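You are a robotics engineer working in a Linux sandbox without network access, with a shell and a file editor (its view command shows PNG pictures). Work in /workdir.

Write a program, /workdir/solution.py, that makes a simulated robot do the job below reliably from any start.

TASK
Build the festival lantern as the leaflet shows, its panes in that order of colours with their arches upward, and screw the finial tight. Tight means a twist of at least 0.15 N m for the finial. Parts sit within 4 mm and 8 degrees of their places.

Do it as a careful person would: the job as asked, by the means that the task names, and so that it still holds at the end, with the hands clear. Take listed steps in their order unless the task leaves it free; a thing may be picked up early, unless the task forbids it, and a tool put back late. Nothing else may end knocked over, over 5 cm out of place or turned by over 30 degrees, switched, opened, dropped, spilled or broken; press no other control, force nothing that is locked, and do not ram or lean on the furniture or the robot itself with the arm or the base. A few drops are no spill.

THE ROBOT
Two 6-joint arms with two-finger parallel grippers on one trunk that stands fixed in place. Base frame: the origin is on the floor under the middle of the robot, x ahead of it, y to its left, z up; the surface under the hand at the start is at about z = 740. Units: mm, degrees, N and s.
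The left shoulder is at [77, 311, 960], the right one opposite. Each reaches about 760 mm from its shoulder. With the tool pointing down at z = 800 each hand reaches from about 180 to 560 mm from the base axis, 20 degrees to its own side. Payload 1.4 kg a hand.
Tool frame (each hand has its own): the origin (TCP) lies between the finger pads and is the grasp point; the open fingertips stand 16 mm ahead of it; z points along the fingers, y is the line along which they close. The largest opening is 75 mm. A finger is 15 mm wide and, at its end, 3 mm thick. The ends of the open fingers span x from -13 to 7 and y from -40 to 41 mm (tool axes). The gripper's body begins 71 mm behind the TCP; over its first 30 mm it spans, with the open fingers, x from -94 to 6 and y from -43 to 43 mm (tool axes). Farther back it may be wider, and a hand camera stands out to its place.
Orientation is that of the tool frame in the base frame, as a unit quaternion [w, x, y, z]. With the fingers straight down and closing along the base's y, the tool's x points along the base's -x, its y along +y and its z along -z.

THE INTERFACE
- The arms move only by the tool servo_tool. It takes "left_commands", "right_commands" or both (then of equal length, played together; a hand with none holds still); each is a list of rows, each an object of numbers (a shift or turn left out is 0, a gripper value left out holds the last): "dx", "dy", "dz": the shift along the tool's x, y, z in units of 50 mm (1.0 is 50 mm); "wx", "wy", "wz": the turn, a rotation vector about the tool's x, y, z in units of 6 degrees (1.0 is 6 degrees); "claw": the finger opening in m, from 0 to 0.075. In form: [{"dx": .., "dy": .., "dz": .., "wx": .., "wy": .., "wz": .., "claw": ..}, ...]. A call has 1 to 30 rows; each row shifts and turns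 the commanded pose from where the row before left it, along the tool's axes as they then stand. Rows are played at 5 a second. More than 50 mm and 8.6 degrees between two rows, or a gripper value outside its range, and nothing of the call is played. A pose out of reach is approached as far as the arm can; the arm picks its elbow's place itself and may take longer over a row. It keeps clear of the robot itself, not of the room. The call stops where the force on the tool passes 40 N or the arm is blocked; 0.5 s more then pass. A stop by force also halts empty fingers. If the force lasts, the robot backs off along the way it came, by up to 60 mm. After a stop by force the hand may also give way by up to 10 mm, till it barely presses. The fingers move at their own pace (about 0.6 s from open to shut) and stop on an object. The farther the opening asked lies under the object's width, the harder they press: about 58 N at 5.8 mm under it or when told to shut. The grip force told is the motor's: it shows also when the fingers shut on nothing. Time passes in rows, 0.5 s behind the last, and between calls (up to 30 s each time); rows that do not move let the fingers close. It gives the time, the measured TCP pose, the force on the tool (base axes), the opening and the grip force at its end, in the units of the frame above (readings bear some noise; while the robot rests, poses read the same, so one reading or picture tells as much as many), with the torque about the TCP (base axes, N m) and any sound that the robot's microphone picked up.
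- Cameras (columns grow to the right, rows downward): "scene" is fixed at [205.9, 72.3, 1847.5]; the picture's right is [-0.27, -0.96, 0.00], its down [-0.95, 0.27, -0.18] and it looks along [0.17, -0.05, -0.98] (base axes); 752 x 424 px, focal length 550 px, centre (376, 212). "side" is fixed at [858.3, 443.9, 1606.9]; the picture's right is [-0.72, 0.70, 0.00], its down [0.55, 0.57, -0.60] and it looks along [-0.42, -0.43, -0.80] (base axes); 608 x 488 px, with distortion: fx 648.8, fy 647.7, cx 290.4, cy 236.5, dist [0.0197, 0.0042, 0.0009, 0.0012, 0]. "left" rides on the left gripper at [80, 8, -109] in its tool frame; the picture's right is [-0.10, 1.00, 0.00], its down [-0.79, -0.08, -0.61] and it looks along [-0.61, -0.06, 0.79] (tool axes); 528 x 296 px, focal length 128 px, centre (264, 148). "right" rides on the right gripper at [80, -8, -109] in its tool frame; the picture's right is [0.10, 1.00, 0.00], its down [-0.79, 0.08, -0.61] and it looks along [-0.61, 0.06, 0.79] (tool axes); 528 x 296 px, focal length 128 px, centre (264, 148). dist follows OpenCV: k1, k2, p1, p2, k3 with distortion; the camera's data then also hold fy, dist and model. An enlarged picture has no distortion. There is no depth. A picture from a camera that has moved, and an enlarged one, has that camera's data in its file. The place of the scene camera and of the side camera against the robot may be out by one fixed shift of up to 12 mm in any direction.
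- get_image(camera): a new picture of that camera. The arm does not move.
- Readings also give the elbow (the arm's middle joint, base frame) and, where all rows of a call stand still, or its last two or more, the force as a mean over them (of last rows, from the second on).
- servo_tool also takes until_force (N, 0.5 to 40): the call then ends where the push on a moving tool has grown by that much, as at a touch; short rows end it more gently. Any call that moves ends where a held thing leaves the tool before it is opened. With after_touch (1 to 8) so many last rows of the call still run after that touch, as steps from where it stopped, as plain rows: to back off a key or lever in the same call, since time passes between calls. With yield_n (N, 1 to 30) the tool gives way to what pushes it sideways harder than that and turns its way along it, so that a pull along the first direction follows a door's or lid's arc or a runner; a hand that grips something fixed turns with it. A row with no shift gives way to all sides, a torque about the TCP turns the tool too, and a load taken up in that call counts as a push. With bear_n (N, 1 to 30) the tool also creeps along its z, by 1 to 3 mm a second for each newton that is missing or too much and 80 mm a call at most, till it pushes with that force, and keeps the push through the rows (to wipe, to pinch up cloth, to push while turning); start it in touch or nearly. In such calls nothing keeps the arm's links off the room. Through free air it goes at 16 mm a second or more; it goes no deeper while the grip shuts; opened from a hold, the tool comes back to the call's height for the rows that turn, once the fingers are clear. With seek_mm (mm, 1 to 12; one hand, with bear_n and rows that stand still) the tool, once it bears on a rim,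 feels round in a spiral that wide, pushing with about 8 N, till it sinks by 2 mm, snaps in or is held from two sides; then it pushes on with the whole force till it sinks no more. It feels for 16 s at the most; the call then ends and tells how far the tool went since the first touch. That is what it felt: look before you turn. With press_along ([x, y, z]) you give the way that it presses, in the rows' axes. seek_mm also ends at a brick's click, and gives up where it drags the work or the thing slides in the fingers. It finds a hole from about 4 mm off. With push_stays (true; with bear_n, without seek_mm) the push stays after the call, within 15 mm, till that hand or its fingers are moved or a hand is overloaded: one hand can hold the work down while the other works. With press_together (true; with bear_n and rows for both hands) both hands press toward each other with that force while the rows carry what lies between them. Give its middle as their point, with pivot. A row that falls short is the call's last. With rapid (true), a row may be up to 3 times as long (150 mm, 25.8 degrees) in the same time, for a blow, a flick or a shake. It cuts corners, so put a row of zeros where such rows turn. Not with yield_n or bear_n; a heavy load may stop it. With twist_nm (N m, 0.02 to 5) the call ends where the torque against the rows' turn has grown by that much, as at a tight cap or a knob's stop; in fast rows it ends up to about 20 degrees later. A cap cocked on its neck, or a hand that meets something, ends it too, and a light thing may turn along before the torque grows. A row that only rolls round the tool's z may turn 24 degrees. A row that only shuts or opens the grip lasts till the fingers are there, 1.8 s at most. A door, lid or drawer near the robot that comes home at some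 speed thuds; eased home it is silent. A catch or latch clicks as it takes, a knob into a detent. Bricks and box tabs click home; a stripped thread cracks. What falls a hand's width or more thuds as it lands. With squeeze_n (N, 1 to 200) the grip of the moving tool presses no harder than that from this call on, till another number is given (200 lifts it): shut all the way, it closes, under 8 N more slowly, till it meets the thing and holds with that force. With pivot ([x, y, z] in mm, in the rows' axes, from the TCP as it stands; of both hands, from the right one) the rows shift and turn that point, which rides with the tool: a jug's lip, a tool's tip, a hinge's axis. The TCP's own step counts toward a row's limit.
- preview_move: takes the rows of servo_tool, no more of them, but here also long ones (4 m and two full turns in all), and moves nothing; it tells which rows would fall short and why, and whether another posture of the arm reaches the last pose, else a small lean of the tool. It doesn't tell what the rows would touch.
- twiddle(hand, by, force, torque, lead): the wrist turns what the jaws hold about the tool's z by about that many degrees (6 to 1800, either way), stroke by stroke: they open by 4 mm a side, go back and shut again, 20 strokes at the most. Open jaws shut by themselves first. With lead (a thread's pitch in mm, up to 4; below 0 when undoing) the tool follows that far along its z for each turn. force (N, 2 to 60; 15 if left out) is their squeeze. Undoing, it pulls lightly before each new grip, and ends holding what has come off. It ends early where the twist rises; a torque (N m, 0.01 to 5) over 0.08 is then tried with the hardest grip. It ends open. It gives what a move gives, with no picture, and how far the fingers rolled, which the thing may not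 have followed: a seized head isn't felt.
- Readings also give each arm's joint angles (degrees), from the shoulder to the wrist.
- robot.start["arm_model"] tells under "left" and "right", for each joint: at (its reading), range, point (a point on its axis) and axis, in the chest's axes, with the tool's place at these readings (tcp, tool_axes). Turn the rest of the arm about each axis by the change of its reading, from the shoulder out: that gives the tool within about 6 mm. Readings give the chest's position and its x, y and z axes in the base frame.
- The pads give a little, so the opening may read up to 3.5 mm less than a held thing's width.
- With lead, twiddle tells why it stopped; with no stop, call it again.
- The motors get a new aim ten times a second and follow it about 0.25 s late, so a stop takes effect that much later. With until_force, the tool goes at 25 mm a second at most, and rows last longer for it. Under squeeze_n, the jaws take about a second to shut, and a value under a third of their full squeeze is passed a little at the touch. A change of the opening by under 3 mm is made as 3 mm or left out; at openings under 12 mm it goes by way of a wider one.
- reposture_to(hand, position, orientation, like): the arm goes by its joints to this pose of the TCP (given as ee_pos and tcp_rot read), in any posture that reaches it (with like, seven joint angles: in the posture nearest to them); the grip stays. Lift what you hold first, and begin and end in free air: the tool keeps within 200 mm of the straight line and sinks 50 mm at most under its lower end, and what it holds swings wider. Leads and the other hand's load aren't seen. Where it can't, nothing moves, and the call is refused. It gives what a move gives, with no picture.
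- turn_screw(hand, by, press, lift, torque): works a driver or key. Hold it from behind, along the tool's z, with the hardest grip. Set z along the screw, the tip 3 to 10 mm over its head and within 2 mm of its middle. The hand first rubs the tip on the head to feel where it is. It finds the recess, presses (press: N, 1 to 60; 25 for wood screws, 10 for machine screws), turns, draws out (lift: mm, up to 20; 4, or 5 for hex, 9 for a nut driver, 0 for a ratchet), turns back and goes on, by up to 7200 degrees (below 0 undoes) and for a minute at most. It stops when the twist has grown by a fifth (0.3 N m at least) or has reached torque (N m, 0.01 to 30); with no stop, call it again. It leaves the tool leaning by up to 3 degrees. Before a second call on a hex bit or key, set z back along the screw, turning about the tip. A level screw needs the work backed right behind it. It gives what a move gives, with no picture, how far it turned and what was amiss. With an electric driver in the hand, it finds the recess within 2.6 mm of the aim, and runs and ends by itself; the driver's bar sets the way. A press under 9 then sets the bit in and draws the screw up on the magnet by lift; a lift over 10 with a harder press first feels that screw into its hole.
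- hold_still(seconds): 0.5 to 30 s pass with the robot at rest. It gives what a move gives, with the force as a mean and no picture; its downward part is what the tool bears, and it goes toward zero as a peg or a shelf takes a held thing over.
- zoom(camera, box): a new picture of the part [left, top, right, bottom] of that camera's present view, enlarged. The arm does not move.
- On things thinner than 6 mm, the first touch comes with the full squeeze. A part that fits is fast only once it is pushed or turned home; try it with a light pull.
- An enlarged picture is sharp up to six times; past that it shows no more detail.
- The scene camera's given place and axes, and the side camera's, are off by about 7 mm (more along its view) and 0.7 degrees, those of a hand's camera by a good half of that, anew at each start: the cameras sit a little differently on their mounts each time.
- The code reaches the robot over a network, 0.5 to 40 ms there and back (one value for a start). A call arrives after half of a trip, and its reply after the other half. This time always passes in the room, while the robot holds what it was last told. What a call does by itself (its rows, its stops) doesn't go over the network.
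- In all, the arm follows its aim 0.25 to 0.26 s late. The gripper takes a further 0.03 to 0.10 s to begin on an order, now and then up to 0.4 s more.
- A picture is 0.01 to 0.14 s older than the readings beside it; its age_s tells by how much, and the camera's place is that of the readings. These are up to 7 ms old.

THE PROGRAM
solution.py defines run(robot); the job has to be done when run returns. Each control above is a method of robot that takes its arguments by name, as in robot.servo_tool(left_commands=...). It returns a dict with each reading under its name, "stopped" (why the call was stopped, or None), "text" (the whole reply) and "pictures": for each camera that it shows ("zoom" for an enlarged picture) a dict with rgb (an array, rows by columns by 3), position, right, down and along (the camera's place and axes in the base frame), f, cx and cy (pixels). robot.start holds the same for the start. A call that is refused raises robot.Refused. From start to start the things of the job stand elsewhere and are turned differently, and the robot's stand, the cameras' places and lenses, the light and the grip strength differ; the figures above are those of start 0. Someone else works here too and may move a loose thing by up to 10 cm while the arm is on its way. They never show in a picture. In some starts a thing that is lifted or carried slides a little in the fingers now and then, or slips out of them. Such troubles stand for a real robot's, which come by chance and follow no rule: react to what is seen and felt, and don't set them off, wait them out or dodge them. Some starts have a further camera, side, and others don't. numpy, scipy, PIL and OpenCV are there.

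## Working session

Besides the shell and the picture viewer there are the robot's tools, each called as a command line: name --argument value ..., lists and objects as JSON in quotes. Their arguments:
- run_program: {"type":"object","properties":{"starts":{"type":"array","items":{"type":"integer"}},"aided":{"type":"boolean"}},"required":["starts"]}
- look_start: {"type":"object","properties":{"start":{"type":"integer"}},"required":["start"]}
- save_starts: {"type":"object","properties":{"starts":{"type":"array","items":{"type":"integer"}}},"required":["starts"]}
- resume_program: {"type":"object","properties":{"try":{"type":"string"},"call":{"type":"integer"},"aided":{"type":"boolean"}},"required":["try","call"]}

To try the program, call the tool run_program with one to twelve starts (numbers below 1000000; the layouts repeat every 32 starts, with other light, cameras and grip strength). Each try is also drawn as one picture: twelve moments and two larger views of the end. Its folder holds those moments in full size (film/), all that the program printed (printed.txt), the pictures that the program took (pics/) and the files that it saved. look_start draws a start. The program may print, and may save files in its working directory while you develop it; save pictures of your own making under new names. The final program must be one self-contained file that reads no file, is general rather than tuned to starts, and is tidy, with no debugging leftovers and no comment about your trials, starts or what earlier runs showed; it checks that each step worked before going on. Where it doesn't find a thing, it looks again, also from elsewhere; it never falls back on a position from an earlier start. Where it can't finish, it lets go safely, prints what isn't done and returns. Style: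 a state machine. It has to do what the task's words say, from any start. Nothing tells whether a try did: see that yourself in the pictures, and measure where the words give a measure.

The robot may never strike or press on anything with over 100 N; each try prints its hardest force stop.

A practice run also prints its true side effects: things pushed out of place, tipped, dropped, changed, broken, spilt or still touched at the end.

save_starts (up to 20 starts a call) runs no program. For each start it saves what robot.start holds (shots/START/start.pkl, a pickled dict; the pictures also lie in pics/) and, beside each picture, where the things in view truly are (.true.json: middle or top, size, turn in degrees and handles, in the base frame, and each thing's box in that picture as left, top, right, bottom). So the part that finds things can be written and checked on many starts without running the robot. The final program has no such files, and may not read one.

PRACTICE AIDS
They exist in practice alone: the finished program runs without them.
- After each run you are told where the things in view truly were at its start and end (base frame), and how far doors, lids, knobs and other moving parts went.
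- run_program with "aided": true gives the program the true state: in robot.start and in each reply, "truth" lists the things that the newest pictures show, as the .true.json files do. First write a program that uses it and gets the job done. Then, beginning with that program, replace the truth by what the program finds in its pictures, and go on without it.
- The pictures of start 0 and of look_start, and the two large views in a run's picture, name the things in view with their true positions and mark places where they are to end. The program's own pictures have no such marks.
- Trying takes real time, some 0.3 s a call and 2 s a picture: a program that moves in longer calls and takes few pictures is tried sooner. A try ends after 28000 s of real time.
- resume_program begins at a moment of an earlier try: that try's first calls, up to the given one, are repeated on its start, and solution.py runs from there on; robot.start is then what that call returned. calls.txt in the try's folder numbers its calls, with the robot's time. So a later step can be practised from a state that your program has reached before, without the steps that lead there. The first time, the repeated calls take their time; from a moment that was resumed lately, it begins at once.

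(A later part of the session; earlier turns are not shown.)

```bash
cd /workdir && cat src/h_arm.py src/i_room.py devlog.py
```

```text
# ---------------------------------------------------------------------------- cameras and arms

class Setback(Exception):
    """A step has not worked out."""


class Eye:
    """One of the robot's cameras."""

    def __init__(self, robot, name):
        picture = robot.start['pictures'][name]
        axes = squared(np.c_[picture['right'], picture['down'], picture['along']])
        self.robot, self.name, self.body = robot, name, Body(name, T=pose(picture['position'], axes))
        self.balances = []
        self.wide = self.view(picture)

    def view(self, picture, wide=True):
        balance = mat_colour(picture['rgb']) if wide else None
        if balance is not None:
            self.balances.append(balance)
        return View(picture, self.body, np.median(self.balances, 0) if self.balances else USUAL_MAT)

    def look(self):
        self.wide = self.view(self.robot.get_image(camera=self.name)['pictures'][self.name])
        return self.wide

    def zoom(self, point, radius):
        """An enlarged view of what lies within a radius of a point."""
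        size = self.wide.size
        far = max(carry(inverse(self.body.world), point)[2], 30.0)
        half = size * np.clip(radius * self.wide.f / far / size[1], 1 / 12, 0.49)
        middle = np.clip(self.wide.project(point) + 0.5, half, size - half)
        reply = self.robot.zoom(camera=self.name, box=[float(each) for each in np.r_[middle - half, middle + half]])
        return self.view(reply['pictures']['zoom'], wide=False)


class Arm:
    """An arm: where its hand truly is, and how to send it somewhere.

    The readings miss some faults: offsets of the joints, their sag under weight, play in the wrist, and the
    true places of the arm's foot and of its fingers. Each look through the hand's camera tells more about them.
    """

    FAULTS = np.r_[0.4, 0.45, 0.1, 2.2, 1.5, 1.6, 0.05, 0.05, 0.35, 0.9, 0.35, 0.05,
                   16, 12, 16, 0.4, 1.0, 0.7, 0.5, 0.5, 0.5, 0.2, 0.2, 0.2]
    DRIFT = np.r_[0.05, 0.03, 0.03, 0.08, 0.08, 0.08, np.zeros(6), 0.25, 0.25, 0.25, np.zeros(9)]
    PLAY = 11   # the fault that is the first joint's play
    FRICTION = np.r_[0.03, 0.12, 0.06, 0.10, 0.10, 0.10]     # how far each motor trails its aim
    SOFTNESS = np.r_[0.17, 0.17, 0.12, 4.2, 4.2, 6.0]        # and how much farther for each N m
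    ROW = ('dx', 'dy', 'dz', 'wx', 'wy', 'wz')

    def __init__(self, robot, side):
        start = robot.start
        self.robot, self.side, self.outward = robot, side, 1 if side == 'left' else -1
        chest = pose(start['chest position'], squared(np.transpose(start['chest axes'])))
        self.linkage = Linkage(start['arm_model'][side], chest)
        self.tool, self.load, self.ready = Body('hand', T=self.reading_in(start)), None, False
        self.eye = Eye(robot, side)
        self.eye.body.attach(self.tool)
        self.eye.body.solids = CAMERA_SOLIDS
        self.board, self.faults, self.spread = np.eye(4), np.zeros(len(self.FAULTS)), np.diag(self.FAULTS ** 2)
        self.faults[self.PLAY] = 0.12
        self.sense, self.sag = np.zeros(6), np.zeros(6)     # which way each joint last went; how far it rests off its aim
        self.push, self.rub = 0.0, 4.0      # how hard the fingers are to press downward; the force that friction feigns
        self.note(start)
        self.aim = self.read

    # where the hand is

    def reading_in(self, reply):
        return pose(reply[self.side + '_ee_pos'], Rotation.from_quat(np.roll(reply[self.side + '_tcp_rot'], -1)).as_matrix())

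    def note(self, reply):
        self.read, self.stopped = self.reading_in(reply), reply.get('stopped')
        if f'{self.side} hand out of reach' in reply.get('text', ''):
            self.stopped = self.stopped or 'out of reach'
        self.gap = reply[self.side + '_finger_gap']
        self.force, self.torque = np.array(reply[self.side + '_ft_force']), np.array(reply[self.side + '_torque'])
        self.tool.solids = hand_solids(round(self.gap))
        self.locate()

    def locate(self):
        root = pose(self.linkage.root)
        self.foot = inverse(self.board) @ root @ from_step(self.faults[12:18]) @ inverse(root)
        self.fingers = from_step(self.faults[18:])
        self.joints = self.linkage.solve(self.read, clip=True)
        self.joints = self.joints + self.give(self.joints) @ self.faults[:12]
        self.tool.T = self.pose_at(self.joints)

    def levers(self, joints):
        """The levers on each joint of weights at the upper arm, the forearm, the wrist, the gripper and the pads."""
        T, points, axes = self.linkage.chain(joints)
        middles = np.r_[(points[1:3] + points[2:4]) / 2, points[4:5], carry(T, [[-44, 0, -100], PADS[:3, 3]])]
        levers = (np.cross(UP, middles - points[:, None]) * axes[:, None]).sum(-1)
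        return levers * (np.arange(6)[:, None] <= [1, 2, 3, 5, 5])

    def give(self, joints):
        """How far the joints stand from their readings for one unit of each of their faults."""
        load = self.levers(joints) @ [1.0, 1.0, 0.6, 0.9, -self.push / 9.81] / 100
        return np.c_[np.eye(6), np.diag(load)[:, 1:5], np.diag(np.tanh(10 * load))[:, 3], -np.diag(self.sense)[:, 0]]

    def lead(self, joints, push):
        """How far the motors' aims must lie beyond these joint angles for the fingers to press downward so hard."""
        return self.SOFTNESS * self.levers(joints)[:, -1] * push / 1000

    def twist_about(self, point):
        """The torque on the hand about the upright through a point."""
        return self.torque[2] + np.cross(self.tool.T[:3, 3] - point, self.force)[2] / 1000

    def pose_at(self, joints):
        return self.foot @ self.linkage.chain(joints)[0] @ self.fingers

    def joints_for(self, T):
        return self.linkage.solve(inverse(self.foot) @ T @ inverse(self.fingers))

    def margin(self, joints):
        return self.linkage.margin(joints - self.faults[:6])

    def bones(self, joints):
        """The tool's pose at these joint angles, and points along the middle of the forearm and the wrist."""
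        T, points, _ = self.linkage.chain(joints)
        T = self.foot @ T @ self.fingers
        elbow, wrist, hinge = carry(self.foot, points[2:5])
        crossing = carry(T, self.linkage.crossing)
        return T, np.r_[np.linspace(elbow, wrist, 8)[3:], np.linspace(wrist, crossing, 3)[1:],
                        np.linspace(crossing, crossing + 75 * unit(hinge - crossing), 3)[1:]]

    def distance(self, way, other):
        """How near to the other arm this one comes along a way, from middle to middle."""
        def points(arm, joints):
            T, links = arm.bones(joints)
            return np.r_[links, carry(T, [(0, 0, 0), (-70, 0, -80), (-20, 0, -80), (-45, 0, -160), (80, 0, -120)])]

        theirs = points(other, other.joints)
        return min(np.linalg.norm(points(self, joints)[:, None] - theirs, axis=2).min() for joints in way)

    def reading_for(self, joints):
        """What the joints read when they stand at these angles."""
        nearly = joints - self.give(joints) @ self.faults[:12]
        return joints - self.give(nearly) @ self.faults[:12]

    def effects(self):
        """How the hand's pose, in its own frame, depends on the faults."""
        T, points, axes = self.linkage.chain(self.joints)
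        points, axes = np.r_[points, [self.linkage.root] * 3], np.r_[axes, np.eye(3)]
        turns = np.c_[np.radians(np.cross(axes, T[:3, 3] - points)) @ T[:3, :3], axes @ T[:3, :3]].T
        return np.c_[turns[:, :6] @ self.give(self.joints), np.r_[T[:3, :3].T, np.zeros((3, 3))], turns[:, 6:], np.eye(6)]

    def doubt(self, wobble=1.0):
        """The covariance of the hand's pose before a look."""
        self.spread = self.spread + np.diag((wobble * self.DRIFT) ** 2)
        return self.effects() @ self.spread @ self.effects().T

    def forget(self):
        self.spread = np.diag(self.FAULTS ** 2)

    def learn(self, seen, doubt):
        """Takes in the pose of the hand that a look has shown, and its covariance."""
        effects = self.effects()
        before = effects @ self.spread @ effects.T
        gain = self.spread @ effects.T @ np.linalg.inv(before)
        for _ in range(2):
            self.locate()
            self.faults = self.faults + gain @ to_step(inverse(self.tool.T) @ seen)
        self.spread = self.spread - gain @ (before - doubt) @ gain.T
        self.locate()

    # moving it

    def play(self, readings, claw=None, **options):
        """Aims the tool at one pose after another, a row each if it is near. Tells whether all rows were played."""
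        aims = [self.aim]
        for goal in readings:
            start, (far, angle) = aims[-1], apart(aims[-1], goal)
            count = math.ceil(max(far / 48, angle / 8.3, 0.1))
            aims += [between(start, goal, (k + 1) / count) for k in range(count)]
        steps = [to_step(inverse(a) @ b) / [50, 50, 50, 6, 6, 6] for a, b in zip(aims, aims[1:])]
        rows = [dict(zip(self.ROW, map(float, step))) for step in steps]
        if claw is not None:
            rows[0]['claw'] = float(np.clip(claw, 0, 75)) / 1000
        for first in range(0, len(rows), 30):
            self.note(self.robot.servo_tool(**{self.side + '_commands': rows[first:first + 30]}, **options))
            if self.stopped:
                self.aim, self.push = self.read, 0.0
                return False
            self.aim = aims[min(first + 30, len(rows))]
        return True

    def aims_for(self, way, push):
        """The aims that take the joints along a way, with a lead for their friction, their play and the push."""
        aims = []
        for before, joints, self.push in zip([self.joints] + way, way, np.linspace(self.push, push, len(way) + 1)[1:]):
            self.sense = np.clip(self.sense + (joints - before) / 0.08, -1, 1)
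            lead = self.sense * self.FRICTION + self.sag + self.lead(joints, self.push)
            aims.append(self.linkage.chain(self.reading_for(joints) + lead)[0])
        return aims

    def follow(self, way, claw=None, free=True, push=0.0):
        """Moves by these joint angles, ending with this push; free tells that nothing is touched on the way."""
        start, aims = self.aim, self.aims_for(way, push)
        self.play(aims + aims[-1:] * (3 if push else 1), claw)
        trouble = self.stopped
        if norm(self.force) > (12 + 2 * self.rub if free else push + 25) or 'force' in (trouble or ''):
            trouble = trouble or 'it has touched something'
            reached = int(np.argmin([apart(aim, self.read)[0] for aim in aims]))
            self.play(([start] + aims)[reached::-1][:5] + [([start] + aims)[max(reached - 4, 0)]])
        if trouble:
            raise Setback(f'the {self.side} arm was stopped: {trouble}')
        if free:
            trail = self.linkage.solve(self.aim, True) - self.linkage.solve(self.read, True)
            self.sag = np.clip(0.4 * self.sag + 0.6 * (trail - self.sense * self.FRICTION), -1, 1)
            self.rub += 0.2 * (norm(self.force) - self.rub)

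    def line(self, start, end, pace):
        """Joint angles along the straight line between two poses."""
        far, angle = apart(start, end)
        count = math.ceil(max(far, 4.5 * angle, 0.01) / pace)
        way = self.joints_for(np.array([between(start, end, (k + 1) / count) for k in range(count)]))
        if self.margin(way).min() < 0:
            raise Setback(f'the {self.side} arm cannot reach there')
        return list(way)

    def glide(self, T, pace=8.0, free=True):
        self.follow(self.line(self.tool.T, T, pace), free=free)

    def grips(self, width):
        return max(0.8, width - 4.5) < self.gap < width + 2.5

    def open(self, gap):
        self.play([self.aim] * 3, gap)

    def shut(self, squeeze):
        self.play([self.aim] * 6, 0, squeeze_n=squeeze)


# ---------------------------------------------------------------------------- what is in the way

class Bulk:
    """The room that a hand takes up at one opening, with what it holds, in the tool's frame."""

    def __init__(self, hulls):
        self.skin = np.concatenate([hull.skin(7.0) for hull in hulls])
        self.low, self.high = self.skin.min(0), self.skin.max(0)
        self.hulls = hulls

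    @staticmethod
    @functools.cache
    def of_hand(gap):
        camera = box((70, -25, -140), (108, 25, -102))
        stalk = Hull(np.r_[camera, box((-20, -20, -150), (-10, 20, -105))], 'finger')
        heel = Hull(box((-98, -27 - gap / 2, -70), (-66, 27 + gap / 2, -50)), 'finger')
        return Bulk(hand_solids(gap) + [stalk, heel])

    @staticmethod
    def of_load(part):
        low, high = part.skin.min(0), part.skin.max(0)
        if part.name in PANE_COLOURS:
            corners = box(low, high)
        else:
            corners = [polar(1.035 * high[1], angle, z) for angle in range(0, 360, 30) for z in (low[2], high[2])]
        return Bulk([Hull(carry(part.T, corners), 'other')])

    def distance(self, points, limit):
        points = points[((points > self.low - limit) & (points < self.high + limit)).all(1)]
        return min([limit] + [distance_to(hull, points) for hull in self.hulls])


def distance_to(hull, points):
    return (hull.planes[:, :3] @ points.T + hull.planes[:, 3:]).max(0).min(initial=np.inf)


class Room:
    """The things round the robot, as far as they are known."""

    FAR = 25.0

    def __init__(self, board, leaflet):
        self.fixtures, self.parts = fixtures(), []
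        self.mishaps = []   # poses of a hand in which something has gone wrong
        _, mat, self.base, stands = self.fixtures
        self.fittings, self.stands = (np.concatenate([solid.skin(3.0) for solid in solids])
                                      for solids in (self.base.solids[1:], stands.solids))
        table = box((-400, -1000, -60), (600, 1000, TABLE_Z))
        self.leaflet = Body('leaflet', [Hull(np.r_[LEAFLET, LEAFLET * [0, 1, 0] + [150, 0, 0]], 'other')], leaflet)
        leaflet = carry(leaflet, (self.leaflet.solids[0].corners - [75, 0, 0]) * [1.12, 1.02, 1.1] + [75, 0, 0])
        chest = carry(inverse(board), box((-100, -450, 600), (163, 450, 853)))
        self.floors = [Hull(table, 'table'), mat.solids[0]]
        shoulders = [carry(inverse(board), [polar(67, angle, z) + [60, y, 0] for angle in range(0, 360, 30) for z in (600, 1000)])
                     for y in (-300, 300)]
        self.walls = [Hull(corners, 'other') for corners in [leaflet, chest] + shoulders]

    def scene(self, *without):
        return self.fixtures + [self.leaflet] + [part for part in self.parts if part not in without]

    def obstacles(self, *without):
        parts = [part for part in self.parts if part not in without and (part.parent is None or part.rides_on(self.base))]
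        return np.concatenate([self.stands, carry(self.base.T, self.fittings)] + [carry(part.world, part.skin) for part in parts])

    def clearance(self, arm, joints, bulks, obstacles):
        """How far a hand, its load and its wrist are from the ground, and from all other things."""
        T, links = arm.bones(joints)
        skin = carry(T, np.concatenate([bulk.skin for bulk in bulks]))
        obstacles = obstacles[np.abs(obstacles - T[:3, 3]).max(1) < 330]
        local = carry(inverse(T), obstacles)
        high = obstacles[obstacles[:, 2] > links[:, 2].min() - 70][::3]
        around = [bulk.distance(local, self.FAR) for bulk in bulks]
        around += [min(distance_to(wall, skin) - 4, distance_to(wall, links) - 42) for wall in self.walls]
        around.append(np.linalg.norm(high[:, None] - links, axis=2).min(initial=np.inf) - 42)
        below = [distance_to(floor, skin) for floor in self.floors]
        below.append(distance_to(self.base.solids[0], carry(inverse(self.base.T), skin)))
        return min(self.FAR, *below), min(around)


# ---- development logging
import time as _time, pickle as _pickle, traceback as _tb, os as _os
import builtins as _bi; _print = _bi.print
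np.set_printoptions(precision=2, suppress=True, linewidth=220)
_LOG = open('log.txt', 'w'); _N = [0, 0.0, 0]; _TRUTH = [None]; _JOB = [None]; _OBS = []
def log(*a):
    print(f'[{_N[0]:4d} {_N[1]:6.1f}]', *a, file=_LOG, flush=True)
class _Robot:
    def __init__(s, r): s.r = r; s.start = r.start; s.Refused = r.Refused
    def __getattr__(s, n):
        def f(**k):
            r = getattr(s.r, n)(**k); _N[0] += 1; _N[1] = r.get('time_s', _N[1])
            if r.get('truth'): _TRUTH[0] = r['truth']
            if r.get('stopped'): log('   STOPPED', r['stopped'])
            t = r.get('text', '')
            for l in t.split('\n'):
                if any(w in l.lower() for w in ('sound', 'click', 'thud', 'crack', 'heard', 'micro')): log('   TEXT', l[:200])
            if n == 'servo_tool' and set(k) - {'left_commands', 'right_commands', 'squeeze_n'} or n in ('twiddle',): log('   REPLY', [l[:200] for l in t.split('\n') if not l.startswith(('left_', 'right_', 'chest', 'time_s'))])
            return r
        return f
def _overlay(view, scene, match):
    im = view.rgb[:, :, ::-1].copy()
    for e in match.edges:
        if e.view is view:
            for p, w, m in zip(view.project(carry(e.body.world, e.local)), e.weight, e.misses()):
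                q = np.round(p).astype(int)
                if 0 <= q[0] < im.shape[1] and 0 <= q[1] < im.shape[0]: im[q[1], q[0]] = (0, 255, 0) if w > .3 and abs(m) < 1.5 else (0, 0, 255)
    return im
def _pdesc(p):
    T = p.world; s = f'{p.name} {T[:3, 3]} ax{np.degrees(T[:2, 2])}'
    if p.parent: s += f' inhand {to_step(p.T @ _JOB[0].take.grip.T)}' if False else ''
    t = _TRUTH[0]
    if t and _JOB[0].O is not None:
        t = t['things'] if isinstance(t, dict) else t
        c = carry(T, (p.skin.min(0) + p.skin.max(0)) / 2); k = 'pane' if p.name in PANE_COLOURS else p.name
        t = [x for x in t if k in x['name'].split()[-1]]
        if t:
            x = min(t, key=lambda x: norm(x['centre'] - _JOB[0].O - c)); s += f' | est-true {c - (x["centre"] - _JOB[0].O)} tilt {x["tilt"]}'
    return s
_observe = Job.observe
def _obs(self, arm, focus, radius, parts=None, *a, **k):
    T0 = arm.tool.T.copy(); P0 = {p: p.T.copy() for p in parts or {}}; t = _time.process_time()
    views, m = _observe(self, arm, focus, radius, parts, *a, **k); _N[2] += 1
    log(f' obs{_N[2]} {arm.side[0]} tcp {arm.tool.T[:3, 3]} d {to_step(inverse(T0) @ arm.tool.T)} sup {m.support()[0]:.0f}/{m.support()[1]:.2f} {_time.process_time() - t:.1f}s')
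    for p in P0: log(f'      {_pdesc(p)} moved {to_step(inverse(P0[p]) @ p.T)} sup {m.support(p)[0]:.0f}/{m.support(p)[1]:.2f}')
    cv2.imwrite(f'o{_N[2]:03d}.jpg', np.hstack([_overlay(v, None, m) for v in views]), [1, 90, cv2.IMWRITE_JPEG_SAMPLING_FACTOR, cv2.IMWRITE_JPEG_SAMPLING_FACTOR_444])
    _OBS.append(dict(n=_N[2], call=_N[0], side=arm.side, tool=arm.tool.T, read=arm.read, gap=arm.gap, mount=arm.eye.body.T, bal=views[0].balance, free=[self.room.parts.index(p) for p in P0 if p in self.room.parts],
                     parts=[(p.name, p.world, p.steady, p.parent is not None) for p in self.room.parts], cams=[(v.f, v.centre) for v in views], truth=_TRUTH[0]))
    return views, m
Job.observe = _obs
_play = Arm.play
def _pl(self, readings, claw=None, **o):
    r = _play(self, readings, claw, **o); e = self.foot[:3, :3] @ (self.read[:3, 3] - readings[-1][:3, 3])
    log(f'   play {self.side[0]} n{len(readings)} claw {claw} {o or ""} tcp {self.tool.T[:3, 3]} err {e} {apart(self.read, readings[-1])[1]:.2f} F {self.force} M {self.torque} gap {self.gap}')
    return r
Arm.play = _pl
def _sdesc(s):
    if s is None: return 'None'
    T = s.tool; q = s.arm.joints_for(T); return f'{s.arm.side[0]} at {s.seat[:3, 3].round()} tilt{angle_between(T[:3, 2], -UP):.0f} w{s.grip.width} c{s.cost:.1f} q{q.round()}'
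_wr = Job.watch_roof
def _wroof(self):
    r = _wr(self); t = _TRUTH[0]; a = self.arm; s = ''
    if t:
        t = t['things'] if isinstance(t, dict) else t; d = {x['name'].split()[-1]: x for x in t}
        s = ' '.join(f"{k[0]} {(np.array(d[k]['centre']) - self.O)[:2]} y{d[k]['yaw']:.0f}" for k in ('dome', 'ring') if k in d)
    fz, mz = a.force[2], a.twist_about(self.part.world[:3, 3])
    log(f'ROOF a{self.angle:.0f} h{self.part.T[2, 3]:.1f} sway {self.sway()[:2].round(1)} tw {self.twist():.1f} push {a.push:.0f} Fz {fz:.1f} Mz {mz:.2f} raw {a.torque[2]:.2f} trim {self.trim[:2].round(1)} hand{to_step(inverse(spun(self.angle, self.part.world[:3, 3]) @ self.hold) @ a.tool.T).round(0)}', s)
    return r
Job.watch_roof = _wroof
_fp = find_part
def find_part(views, part, others, *a, **k):
    t = _time.process_time(); r = _fp(views, part, others, *a, **k); log('   FIND', r, _pdesc(part), f'{_time.process_time() - t:.0f}s', 'near' if k else '')
    return r
import io as _io, zlib as _zlib, base64 as _b64
View.__getstate__ = lambda s: {k: v for k, v in s.__dict__.items() if k not in ('rgb', 'smooth')}
Part.__getstate__ = lambda s: {k: v for k, v in s.__dict__.items() if k not in ('skin', 'solids')}
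def _pset(s, d): Part.__init__(s, d['name']); s.__dict__.update(d)
Part.__setstate__ = _pset
class _P(_pickle.Pickler):
    def persistent_id(s, o):
        if isinstance(o, _Robot): return 'ROBOT'
        if isinstance(o, type) and globals().get(o.__name__) is o: return o.__name__
def _save(job, f, name):
    b = _io.BytesIO(); _P(b).dump((job, name, _N[:])); open(f, 'wb').write(_zlib.compress(b.getvalue()))
def _load(data, robot):
    u = type('U', (_pickle.Unpickler,), dict(persistent_load=lambda s, p: robot if p == 'ROBOT' else globals()[p]))(_io.BytesIO(_zlib.decompress(data)))
    return u.load()
def _wrap(name):
    f = getattr(Job, name)
    def g(self, *a):
        log('STATE', name, self.step.name if self.step else '', *a)
        if name in ('choose', 'thread', 'reach', 'tighten', 'recover', 'fit', 'fetch', 'inspect') and self.steps: _save(self, f'ck{_N[0]:04d}_{name}.pkl', name)
        try: r = f(self, *a)
        except Setback as e: log('SETBACK', name, e); raise
        if name == 'survey': log(self.arms[0].board[:3, 3], [(p.name, p.T[:3, 3].round().tolist()) for p in self.room.parts[6:]])
        if name == 'plan' and r is State.FETCH: log('   take', _sdesc(self.take), '| put', _sdesc(self.put))
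        return r
    setattr(Job, name, g)
for _n in [s.name.lower() for s in State] + ['recover']:
    if hasattr(Job, _n): _wrap(_n)
def run(robot):
    if '_CK' in globals() and robot.start.get('time_s', 0) > 1:
        job, name, n = _load(_b64.b64decode(_CK), _Robot(robot)); _JOB[0] = job; _N[:] = n; first = State[name.upper()]
        job.room.__dict__.setdefault('mishaps', []); job.__dict__.setdefault('dragged', False)
        job.room.fixtures[0].solids = fixtures()[0].solids; job.steps[-1].spot.T = leaflet(job.room, np.zeros(3))[-1].spot.T
        for a in job.arms:
            a.eye.body.solids = CAMERA_SOLIDS; a.__dict__.setdefault('push', 0.0); a.__dict__.setdefault('rub', 2.0)
            st = a.stopped; a.note(robot.start) if a.side + '_ee_pos' in robot.start else None
            if apart(a.aim, a.read)[0] > 12: a.aim = a.read; job.witness = None; log('DIVERGED', a.side)
    else:
        job = _JOB[0] = Job(_Robot(robot)); job.O = None; t = robot.start.get('truth'); first = State.SURVEY
        if t:
            t = t['things'] if isinstance(t, dict) else t
            p = np.array([x['centre'] for x in t if 'pillar' in x['name']]); job.O = np.array([p[:, 0].min() + 100, p[:, 1].max() - 200, 749])
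    try: experiment(job) if 'experiment' in globals() else job.run(first)
    except Exception: log(_tb.format_exc()); print(_tb.format_exc()[-300:])
    log('END cpu', _time.process_time()); _pickle.dump(_OBS, open('obs.pkl', 'wb'))
def print(*a, **k):
    if 'file' in k: return _print(*a, **k)
    log('PRINT', *a)
    if not str(a[0]).startswith('Setback'): _print(*a)
```

```bash
cd /workdir && cat src/j_plan.py
```

```text
# ---------------------------------------------------------------------------- planning

DOWN = np.diag([-1.0, 1.0, -1.0])   # fingers down, the camera toward the robot


@dataclasses.dataclass(frozen=True, eq=False)
class Grip:
    """A way to hold a part."""
    T: np.ndarray           # the tool's pose in the part's frame
    width: float
    cost: float
    squeeze: float = 30.0
    spare: float = 16.0     # how much wider than the part the fingers open to take it
    short: float = 0.0      # how far above its seat a pane has to be let go, for the pillars are in the way
    scrape: bool = False    # whether the fingertips have to touch the ground


def pinch(point, tilt, pad, spin=0):
    """The tool's pose that puts a place (x, z) of the pads on a point. A positive tilt lowers the camera's side."""
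    rotation = turn([0, 0, spin]) @ DOWN @ turn([0, -tilt, 0])
    return pose(point - rotation @ [pad[0], 0, pad[1]], rotation)


@functools.cache
def grips_for(name):
    def fan(point, reach, width, tilts=range(-140, 141, 10), spin=0, cost=0.0, **more):
        point = point * UP if np.isscalar(point) else np.array(point)
        return [Grip(pinch(point, tilt, (0.8, reach), spin), width, cost + min(abs(tilt) / 45, 2) ** 2, **more)
                for tilt in tilts]

    if name in PANE_COLOURS:
        faces = [grip for aside, tilts in ((0, range(-30, 31, 10)), (8, range(25, 46, 5)), (14, range(40, 56, 5)))
                 for grip in fan((0, aside, 79), 12, 4, tilts, 90, aside / 8, spare=14.0)]
        edges = [Grip(pinch((0, 0, 86 - EDGE_HOLD), tilt, (5.7 if tilt > 0 else -4.0, 16)), 47, 3 + abs(tilt) / 45,
                      squeeze=15.0, spare=12.0, short=EDGE_HOLD + 5.5) for tilt in (-45, -35, 25, 35, 45, 55)]
        flat = [Grip(pinch((1.3 * side, 0, height), side * tilt, (6.7 if side * (tilt - 90) > 0 else -5.0, 16)), 47,
                     8 + abs(tilt - 90) / 20 + abs(height - 70) / 15, squeeze=25.0, spare=12.0, scrape=True)
                for side in (1, -1) for tilt in (45, 56, 62, 70, 80, 90, 105, 120, 135) for height in (70, 45, 20)]
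        return faces + edges + flat
    return {
        'holder': fan(11, 12, 46, spare=18.0),
        'candle': fan(22, 10, 38, spare=18.0),
        'pillar': fan(74, 6, 14.4) + [grip for height, cost in ((76, 3.0), (56, 4.0), (34, 6.0))
                                      for grip in fan(height, 13.5, 14.4, range(-135, 136, 10), cost=cost)],
        'ring': [grip for spin in (90, 270) for grip in fan((58.4, 0, 7.5), 13.5, 25.2, range(-45, 46, 5), spin, squeeze=45.0)],
        'dome': fan(63, 12, 17.6, range(-60, 61, 5), squeeze=45.0),
        'bead': fan(8.5, 12.5, 25.2, range(-140, 141, 5)),
        'finial': fan(9, 12.5, 25.5, range(-140, 141, 5), squeeze=40.0),
    }[name]


EDGE_HOLD = 4.5     # how much of a pane's side edges the fingertips take


@functools.cache
def likenesses(name):
    """The turns about its own axis that leave a part looking the same."""
    return np.array([spun(angle) for angle in range(0, 360, 180 if name in PANE_COLOURS else 60 if name == 'ring' else 10)])


class Spot(Body):
    """Where a part rests or is to rest.

    mouth is how far it goes into what takes it, and play how far it can lie off the middle there.
    Each way lists shifts by which it can come and go.
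    """

    def __init__(self, T, mouth=0.0, play=0.3, parent=None, ways=None):
        super().__init__('spot', (), T, parent)
        self.mouth, self.play, self.slot = mouth, play, ways is not None
        self.ways = ways or [[(mouth + 3) * UP, (mouth + 20) * UP]]

    def holds(self, part):
        """Whether a part sits here."""
        return (self.mouth > 0 and norm(part.world[:3, 3] - self.world[:3, 3]) < 3.5 + self.play
                and angle_between(part.world[:3, 2], self.world[:3, 2]) < 4)


@dataclasses.dataclass(frozen=True, eq=False)
class Stance:
    """How a hand holds a part at a spot."""
    arm: Arm
    grip: Grip
    spot: Spot
    likeness: np.ndarray    # how the part is turned on the spot
    way: list               # the shifts by which it comes and goes
    back: np.ndarray        # the shift by which the open hand comes and goes
    cost: float

    @property
    def seat(self):
        return self.spot.world @ self.likeness

    @property
    def tool(self):
        return self.seat @ self.grip.T

    @property
    def short(self):
        return self.grip.short * self.spot.slot

    @property
    def opening(self):
        """How wide the fingers open there."""
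        return min(75.0, self.grip.width + (EASE if self.short else self.grip.spare))


def free_stands(room, part):
    """The stands that would take a part."""
    stands = PILLAR_STANDS if part.name == 'pillar' else PANE_STANDS if part.name in PANE_COLOURS else []
    others = np.concatenate([carry(other.world, other.skin) for other in room.parts if other is not part])
    return [Spot(T, 12) for T in stands if np.linalg.norm(others - T[:3, 3] - 12 * UP, axis=1).min() > 6 + part.half_width]


class Planner:
    """Finds hands, grips and stances for one part, among the other things as they stand."""

    LEAST_MARGIN = 3.0

    def __init__(self, room, arms, part):
        self.room, self.arms, self.part = room, arms, part
        self.obstacles = room.obstacles(part)

    def reachable(self, arm, grip, spot):
        """The stances that the joints allow, with the cost of their postures; the cheapest first."""
        turns = likenesses(self.part.name)
        tools = spot.world @ turns @ grip.T
        tools[:, 2, 3] += grip.short * spot.slot
        tips = tools[:, None, :3, 3] + HAND_CORNERS @ tools[:, :3, :3].swapaxes(1, 2)
        above = (tips[..., 2] - ground(tips)).min(1) > 0.3
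        turns, tools = turns[above], tools[above]
        if not len(turns):
            return []
        backs = 32 * unit(UP - tools[:, :3, 2])
        found = []
        for way in spot.ways:
            poses = np.repeat(tools[None], len(way) + 2, 0)
            poses[1, :, :3, 3] += backs
            poses[2:, :, :3, 3] += np.array(way)[:, None] - grip.short * spot.slot * UP
            joints = arm.joints_for(poses)
            margin = arm.margin(joints).min(0)
            cost = 30 / np.maximum(margin, 1) + ((joints[0, :, 4] - 90) / 45) ** 2 + (joints[0, :, 5] / 90) ** 2
            for T in self.room.mishaps:
                cost += 7 * ((np.abs(tools[:, :3, 3] - T[:3, 3]).max(1) < 45) & ((tools[:, :3, :3] * T[:3, :3]).sum((1, 2)) > 2.93))
            found += [(Stance(arm, grip, spot, turns[i], way, backs[i], cost[i]), joints[:, i])
                      for i in np.flatnonzero(margin > self.LEAST_MARGIN)]
        return sorted(found, key=lambda each: each[0].cost)

    def crowding(self, stance, joints):
        """The cost of how near to other things a stance brings the hand."""
        shut, wide = round(stance.grip.width), round(stance.opening)
        checks = [(joints[0], shut), (joints[0], shut if stance.short else wide), (joints[1], wide)]
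        least = Room.FAR
        for posture, gap in checks + [(posture, shut) for posture in joints[2:]]:
            below, around = self.room.clearance(stance.arm, posture, [Bulk.of_hand(gap)], self.obstacles)
            least = min(least, around)
            if below < 0.3 or least < 0.5:
                return np.inf
        return 60 / (least + 1) - 60 / (Room.FAR + 1)

    def stance(self, arm, grip, spot, limit=np.inf):
        """The cheapest stance of a hand with a grip at a spot; None if there is none under the limit."""
        best = None
        for stance, joints in self.reachable(arm, grip, spot)[:14]:
            if stance.cost >= limit:
                break
            cost = stance.cost + self.crowding(stance, joints)
            if cost < limit:
                best, limit = dataclasses.replace(stance, cost=cost), cost
        return best

    def holds(self, spot):
        """The best stance at a spot for each hand and grip that has one."""
        stances = [self.stance(arm, grip, spot) for arm in self.arms for grip in grips_for(self.part.name)]
        return sorted(filter(None, stances), key=lambda stance: stance.cost + stance.grip.cost)

    def link(self, holds, spot, limit=np.inf):
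        """The cheapest way to have the part at a spot in one of these holds, as (cost, hold, stance at the spot)."""
        best = (limit, None, None)
        for hold in holds:
            cost = hold.cost + hold.grip.cost
            other = self.stance(hold.arm, hold.grip, spot, best[0] - cost)
            if other:
                best = (cost + other.cost, hold, other)
        return best

    def rests(self):
        """Free spots where the part can be set down, the handiest first."""
        part, stands = self.part, free_stands(self.room, self.part)
        places = np.mgrid[-165:90:35, -370:380:37].reshape(2, -1).T
        free = np.linalg.norm(places[:, None] - self.obstacles[::5, :2], axis=2).min(1) - part.radius
        handy = np.abs(places[:, 1]) / 6 + np.abs(carry(self.arms[0].board, np.c_[places, 0 * free])[:, 0] - 390)
        chosen = []
        for i in np.argsort(handy - 2 * np.minimum(free, 70)):
            inside = (places[i] - part.radius > MAT_LOW).all() and (places[i] + part.radius < MAT_HIGH).all()
            if inside and free[i] > 22 and len(chosen) < 6 and all(norm(places[i] - other) > 60 for other in chosen):
                chosen.append(places[i])
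        rotations = [] if stands else [UPRIGHT]
        if part.world[2, 2] < 0.5 and part.name not in ('ring', 'dome'):
            rotations += [turn([0, 0, angle]) @ LYING for angle in range(0, 360, 30)]
        return stands + [Spot(part.resting(place, rotation)) for place in chosen for rotation in rotations]

    def transfer(self, takes, goal, direct=True):
        """The next move that brings the part to its goal, at once or by way of a rest: (cost, take, put)."""
        best = self.link(takes, goal) if direct else (np.inf, None, None)
        source = self.part.world
        puts = self.holds(goal) if takes and best[0] > DETOUR else []
        for rest in self.rests() if puts else []:
            if apart(rest.T, source)[0] > 25 or angle_between(rest.T[:3, 2], source[:3, 2]) > 15:
                more, onward, _ = self.link(puts, rest, best[0] - DETOUR / 2 - takes[0].cost)
                cost, take, put = self.link(takes, rest, best[0] - DETOUR / 2 - more) if onward else (0, None, None)
                if take and cost + more + DETOUR / 2 < best[0]:
                    best = (cost + more + DETOUR / 2, take, put)
        return best

    def next_move(self, takes, goal, direct=True):
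        """As transfer; where that finds no way, a move toward a stand, or at least to a handier rest."""
        best = self.transfer(takes, goal, direct)
        if takes and not best[1] and self.part.world[2, 2] < 0.9:
            for stand in free_stands(self.room, self.part)[:3]:
                cost, take, put = self.transfer(takes, stand)
                best = min(best, (cost + 2 * DETOUR, take, put), key=lambda move: move[0])
        if takes and not best[1]:
            for rest in self.rests():
                cost, take, put = self.link(takes, rest, best[0] - 4 * DETOUR)
                if take and apart(rest.T, self.part.world)[0] > 40:
                    best = (cost + 4 * DETOUR, take, put)
        return best


DETOUR = 32.0       # from this cost on, a rest on the way is considered
ELBOW_ROOM = 140.0  # how far the two arms keep apart, from middle to middle
STROKE_OPENING = 42 # how wide the fingers are when they swing back round the finial
EASE = 3.0          # how much the fingers open to let go in a narrow place
HAND_CORNERS = np.array([(x, y, z) for x, z in ((6.7, 16), (-5, 16), (-98, -50), (108, -102), (108, -140)) for y in (-4, 4)])


def raised(arm, joints, height):
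    """The joint angles that put the hand so much higher, leaning outward no more than its reach asks; or None."""
    T = shifted(arm.pose_at(joints), height * UP)
    axis = unit(np.cross(T[:3, 3] - carry(arm.foot, arm.linkage.root), UP))
    options = arm.joints_for(np.array([pose(T[:3, 3], turn(axis * lean) @ T[:3, :3]) for lean in range(0, 70, 2)]))
    enough = np.flatnonzero(arm.margin(options) >= min(5.0, arm.margin(joints)))
    return options[enough[0]] if len(enough) else None


def divided(arm, a, b, pace):
    """Joint angles from a to b, so close that the hand moves no more than pace from one to the next."""
    poses = [arm.pose_at(joints) for joints in np.linspace(a, b, 7)]
    fastest = max(max(far, 4.2 * angle) for far, angle in map(apart, poses, poses[1:]))
    return list(np.linspace(a, b, math.ceil(6 * fastest / pace + 1e-6) + 1)[1:])


def route(room, arm, goal, gap):
    """A free way for an arm to these joint angles: up, across and down, as a list of joint angles for each row."""
    bulks = [Bulk.of_hand(round(gap))] + ([Bulk.of_load(arm.load)] if arm.load else [])
    obstacles = room.obstacles()

    def clearance(joints):
        return min(room.clearance(arm, joints, bulks, obstacles))

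    def ladder(foot):
        rungs = [(foot, clearance(foot))]
        for height in range(20, 260, 20):
            rung = raised(arm, foot, height)
            if rung is None or np.abs(rung - rungs[-1][0]).max() > 30 or clearance(rung) < min(rungs[0][1] - 1.5, 1.0):
                break
            rungs.append((rung, clearance(rung)))
        return rungs

    up, down = ladder(arm.joints), ladder(goal)
    for need in (15, 8, 3):
        for i, j in sorted(itertools.product(range(len(up)), range(len(down))), key=sum):
            if min(up[i][1], down[j][1]) < need:
                continue
            across = divided(arm, up[i][0], down[j][0], 10.0)
            if all(clearance(across[k]) >= need for k in np.argsort(np.arange(len(across)) * 0.618 % 1)):
                legs = [(a[0], b[0], min(a[1], b[1])) for rungs in (up[:i + 1], down[j::-1]) for a, b in zip(rungs, rungs[1:])]
                way = [divided(arm, a, b, np.clip(1.5 * room_left, 7, 22)) for a, b, room_left in legs]
                way.insert(i, [up[i][0]] + divided(arm, up[i][0], down[j][0], 1.5 * need + 5) + [down[j][0]])
                return sum(way, [])
    raise Setback(f'no free way for the {arm.side} arm')


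def lookout(room, arm, worker):
    """Joint angles from which an arm's camera sees the lantern, clear of the arm that works there; or None."""
    home = heading(carry(arm.foot, arm.linkage.root))
    bulks, obstacles = [Bulk.of_hand(75)], room.obstacles()
    for far, aside, tilt in itertools.product((320, 370, 430), (15, 0, 30, 45, 60), (25, 15, 35)):
        azimuth = home - aside * arm.outward
        rotation = turn([0, 0, azimuth + 180]) @ DOWN @ turn([0, -tilt, 0])
        joints = arm.joints_for(pose(polar(far, azimuth, 260) - rotation @ arm.eye.body.T[:3, 3], rotation))
        if (arm.margin(joints) > 5 and arm.distance([joints], worker) > ELBOW_ROOM + 30
                and min(room.clearance(arm, joints, bulks, obstacles)) > 20):
            return joints
    return None


def swing_range(room, arm, centre, hold, push):
    """How far a hand can swing to either side about the upright through a point, where it has this hold and push."""
    bulks, obstacles, ends = [Bulk.of_hand(STROKE_OPENING)], room.obstacles(), []
    for sense in (-1, 1):
        ends.append(0)
        for angle in range(0, 67, 6):
            joints = arm.joints_for(spun(sense * angle, centre) @ hold)
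            if (arm.margin(joints) < 6 or arm.margin(joints + arm.lead(joints, push)) < 4
                    or min(room.clearance(arm, joints, bulks, obstacles)) < 2):
                break
            ends[-1] = sense * angle
    return ends


def best_strokes(room, arms, centre, push):
    """The hand and the hold that can turn the finial farthest in one stroke, and the two ends of that stroke."""
    options = []
    for arm, tilt in itertools.product(arms, (50, 45, 55, 40, 60, 65)):
        outward = heading(centre - carry(arm.foot, arm.linkage.root))
        hold = spun(outward) @ pinch(10 * UP, tilt, (0.8, 12.5))
        low, high = swing_range(room, arm, centre, hold, push)
        options.append((min(high - low, 120) - abs(tilt - 50) - 3 * arms.index(arm), arm, hold, low, high))
    return max(options, key=lambda option: option[0])[1:]
```

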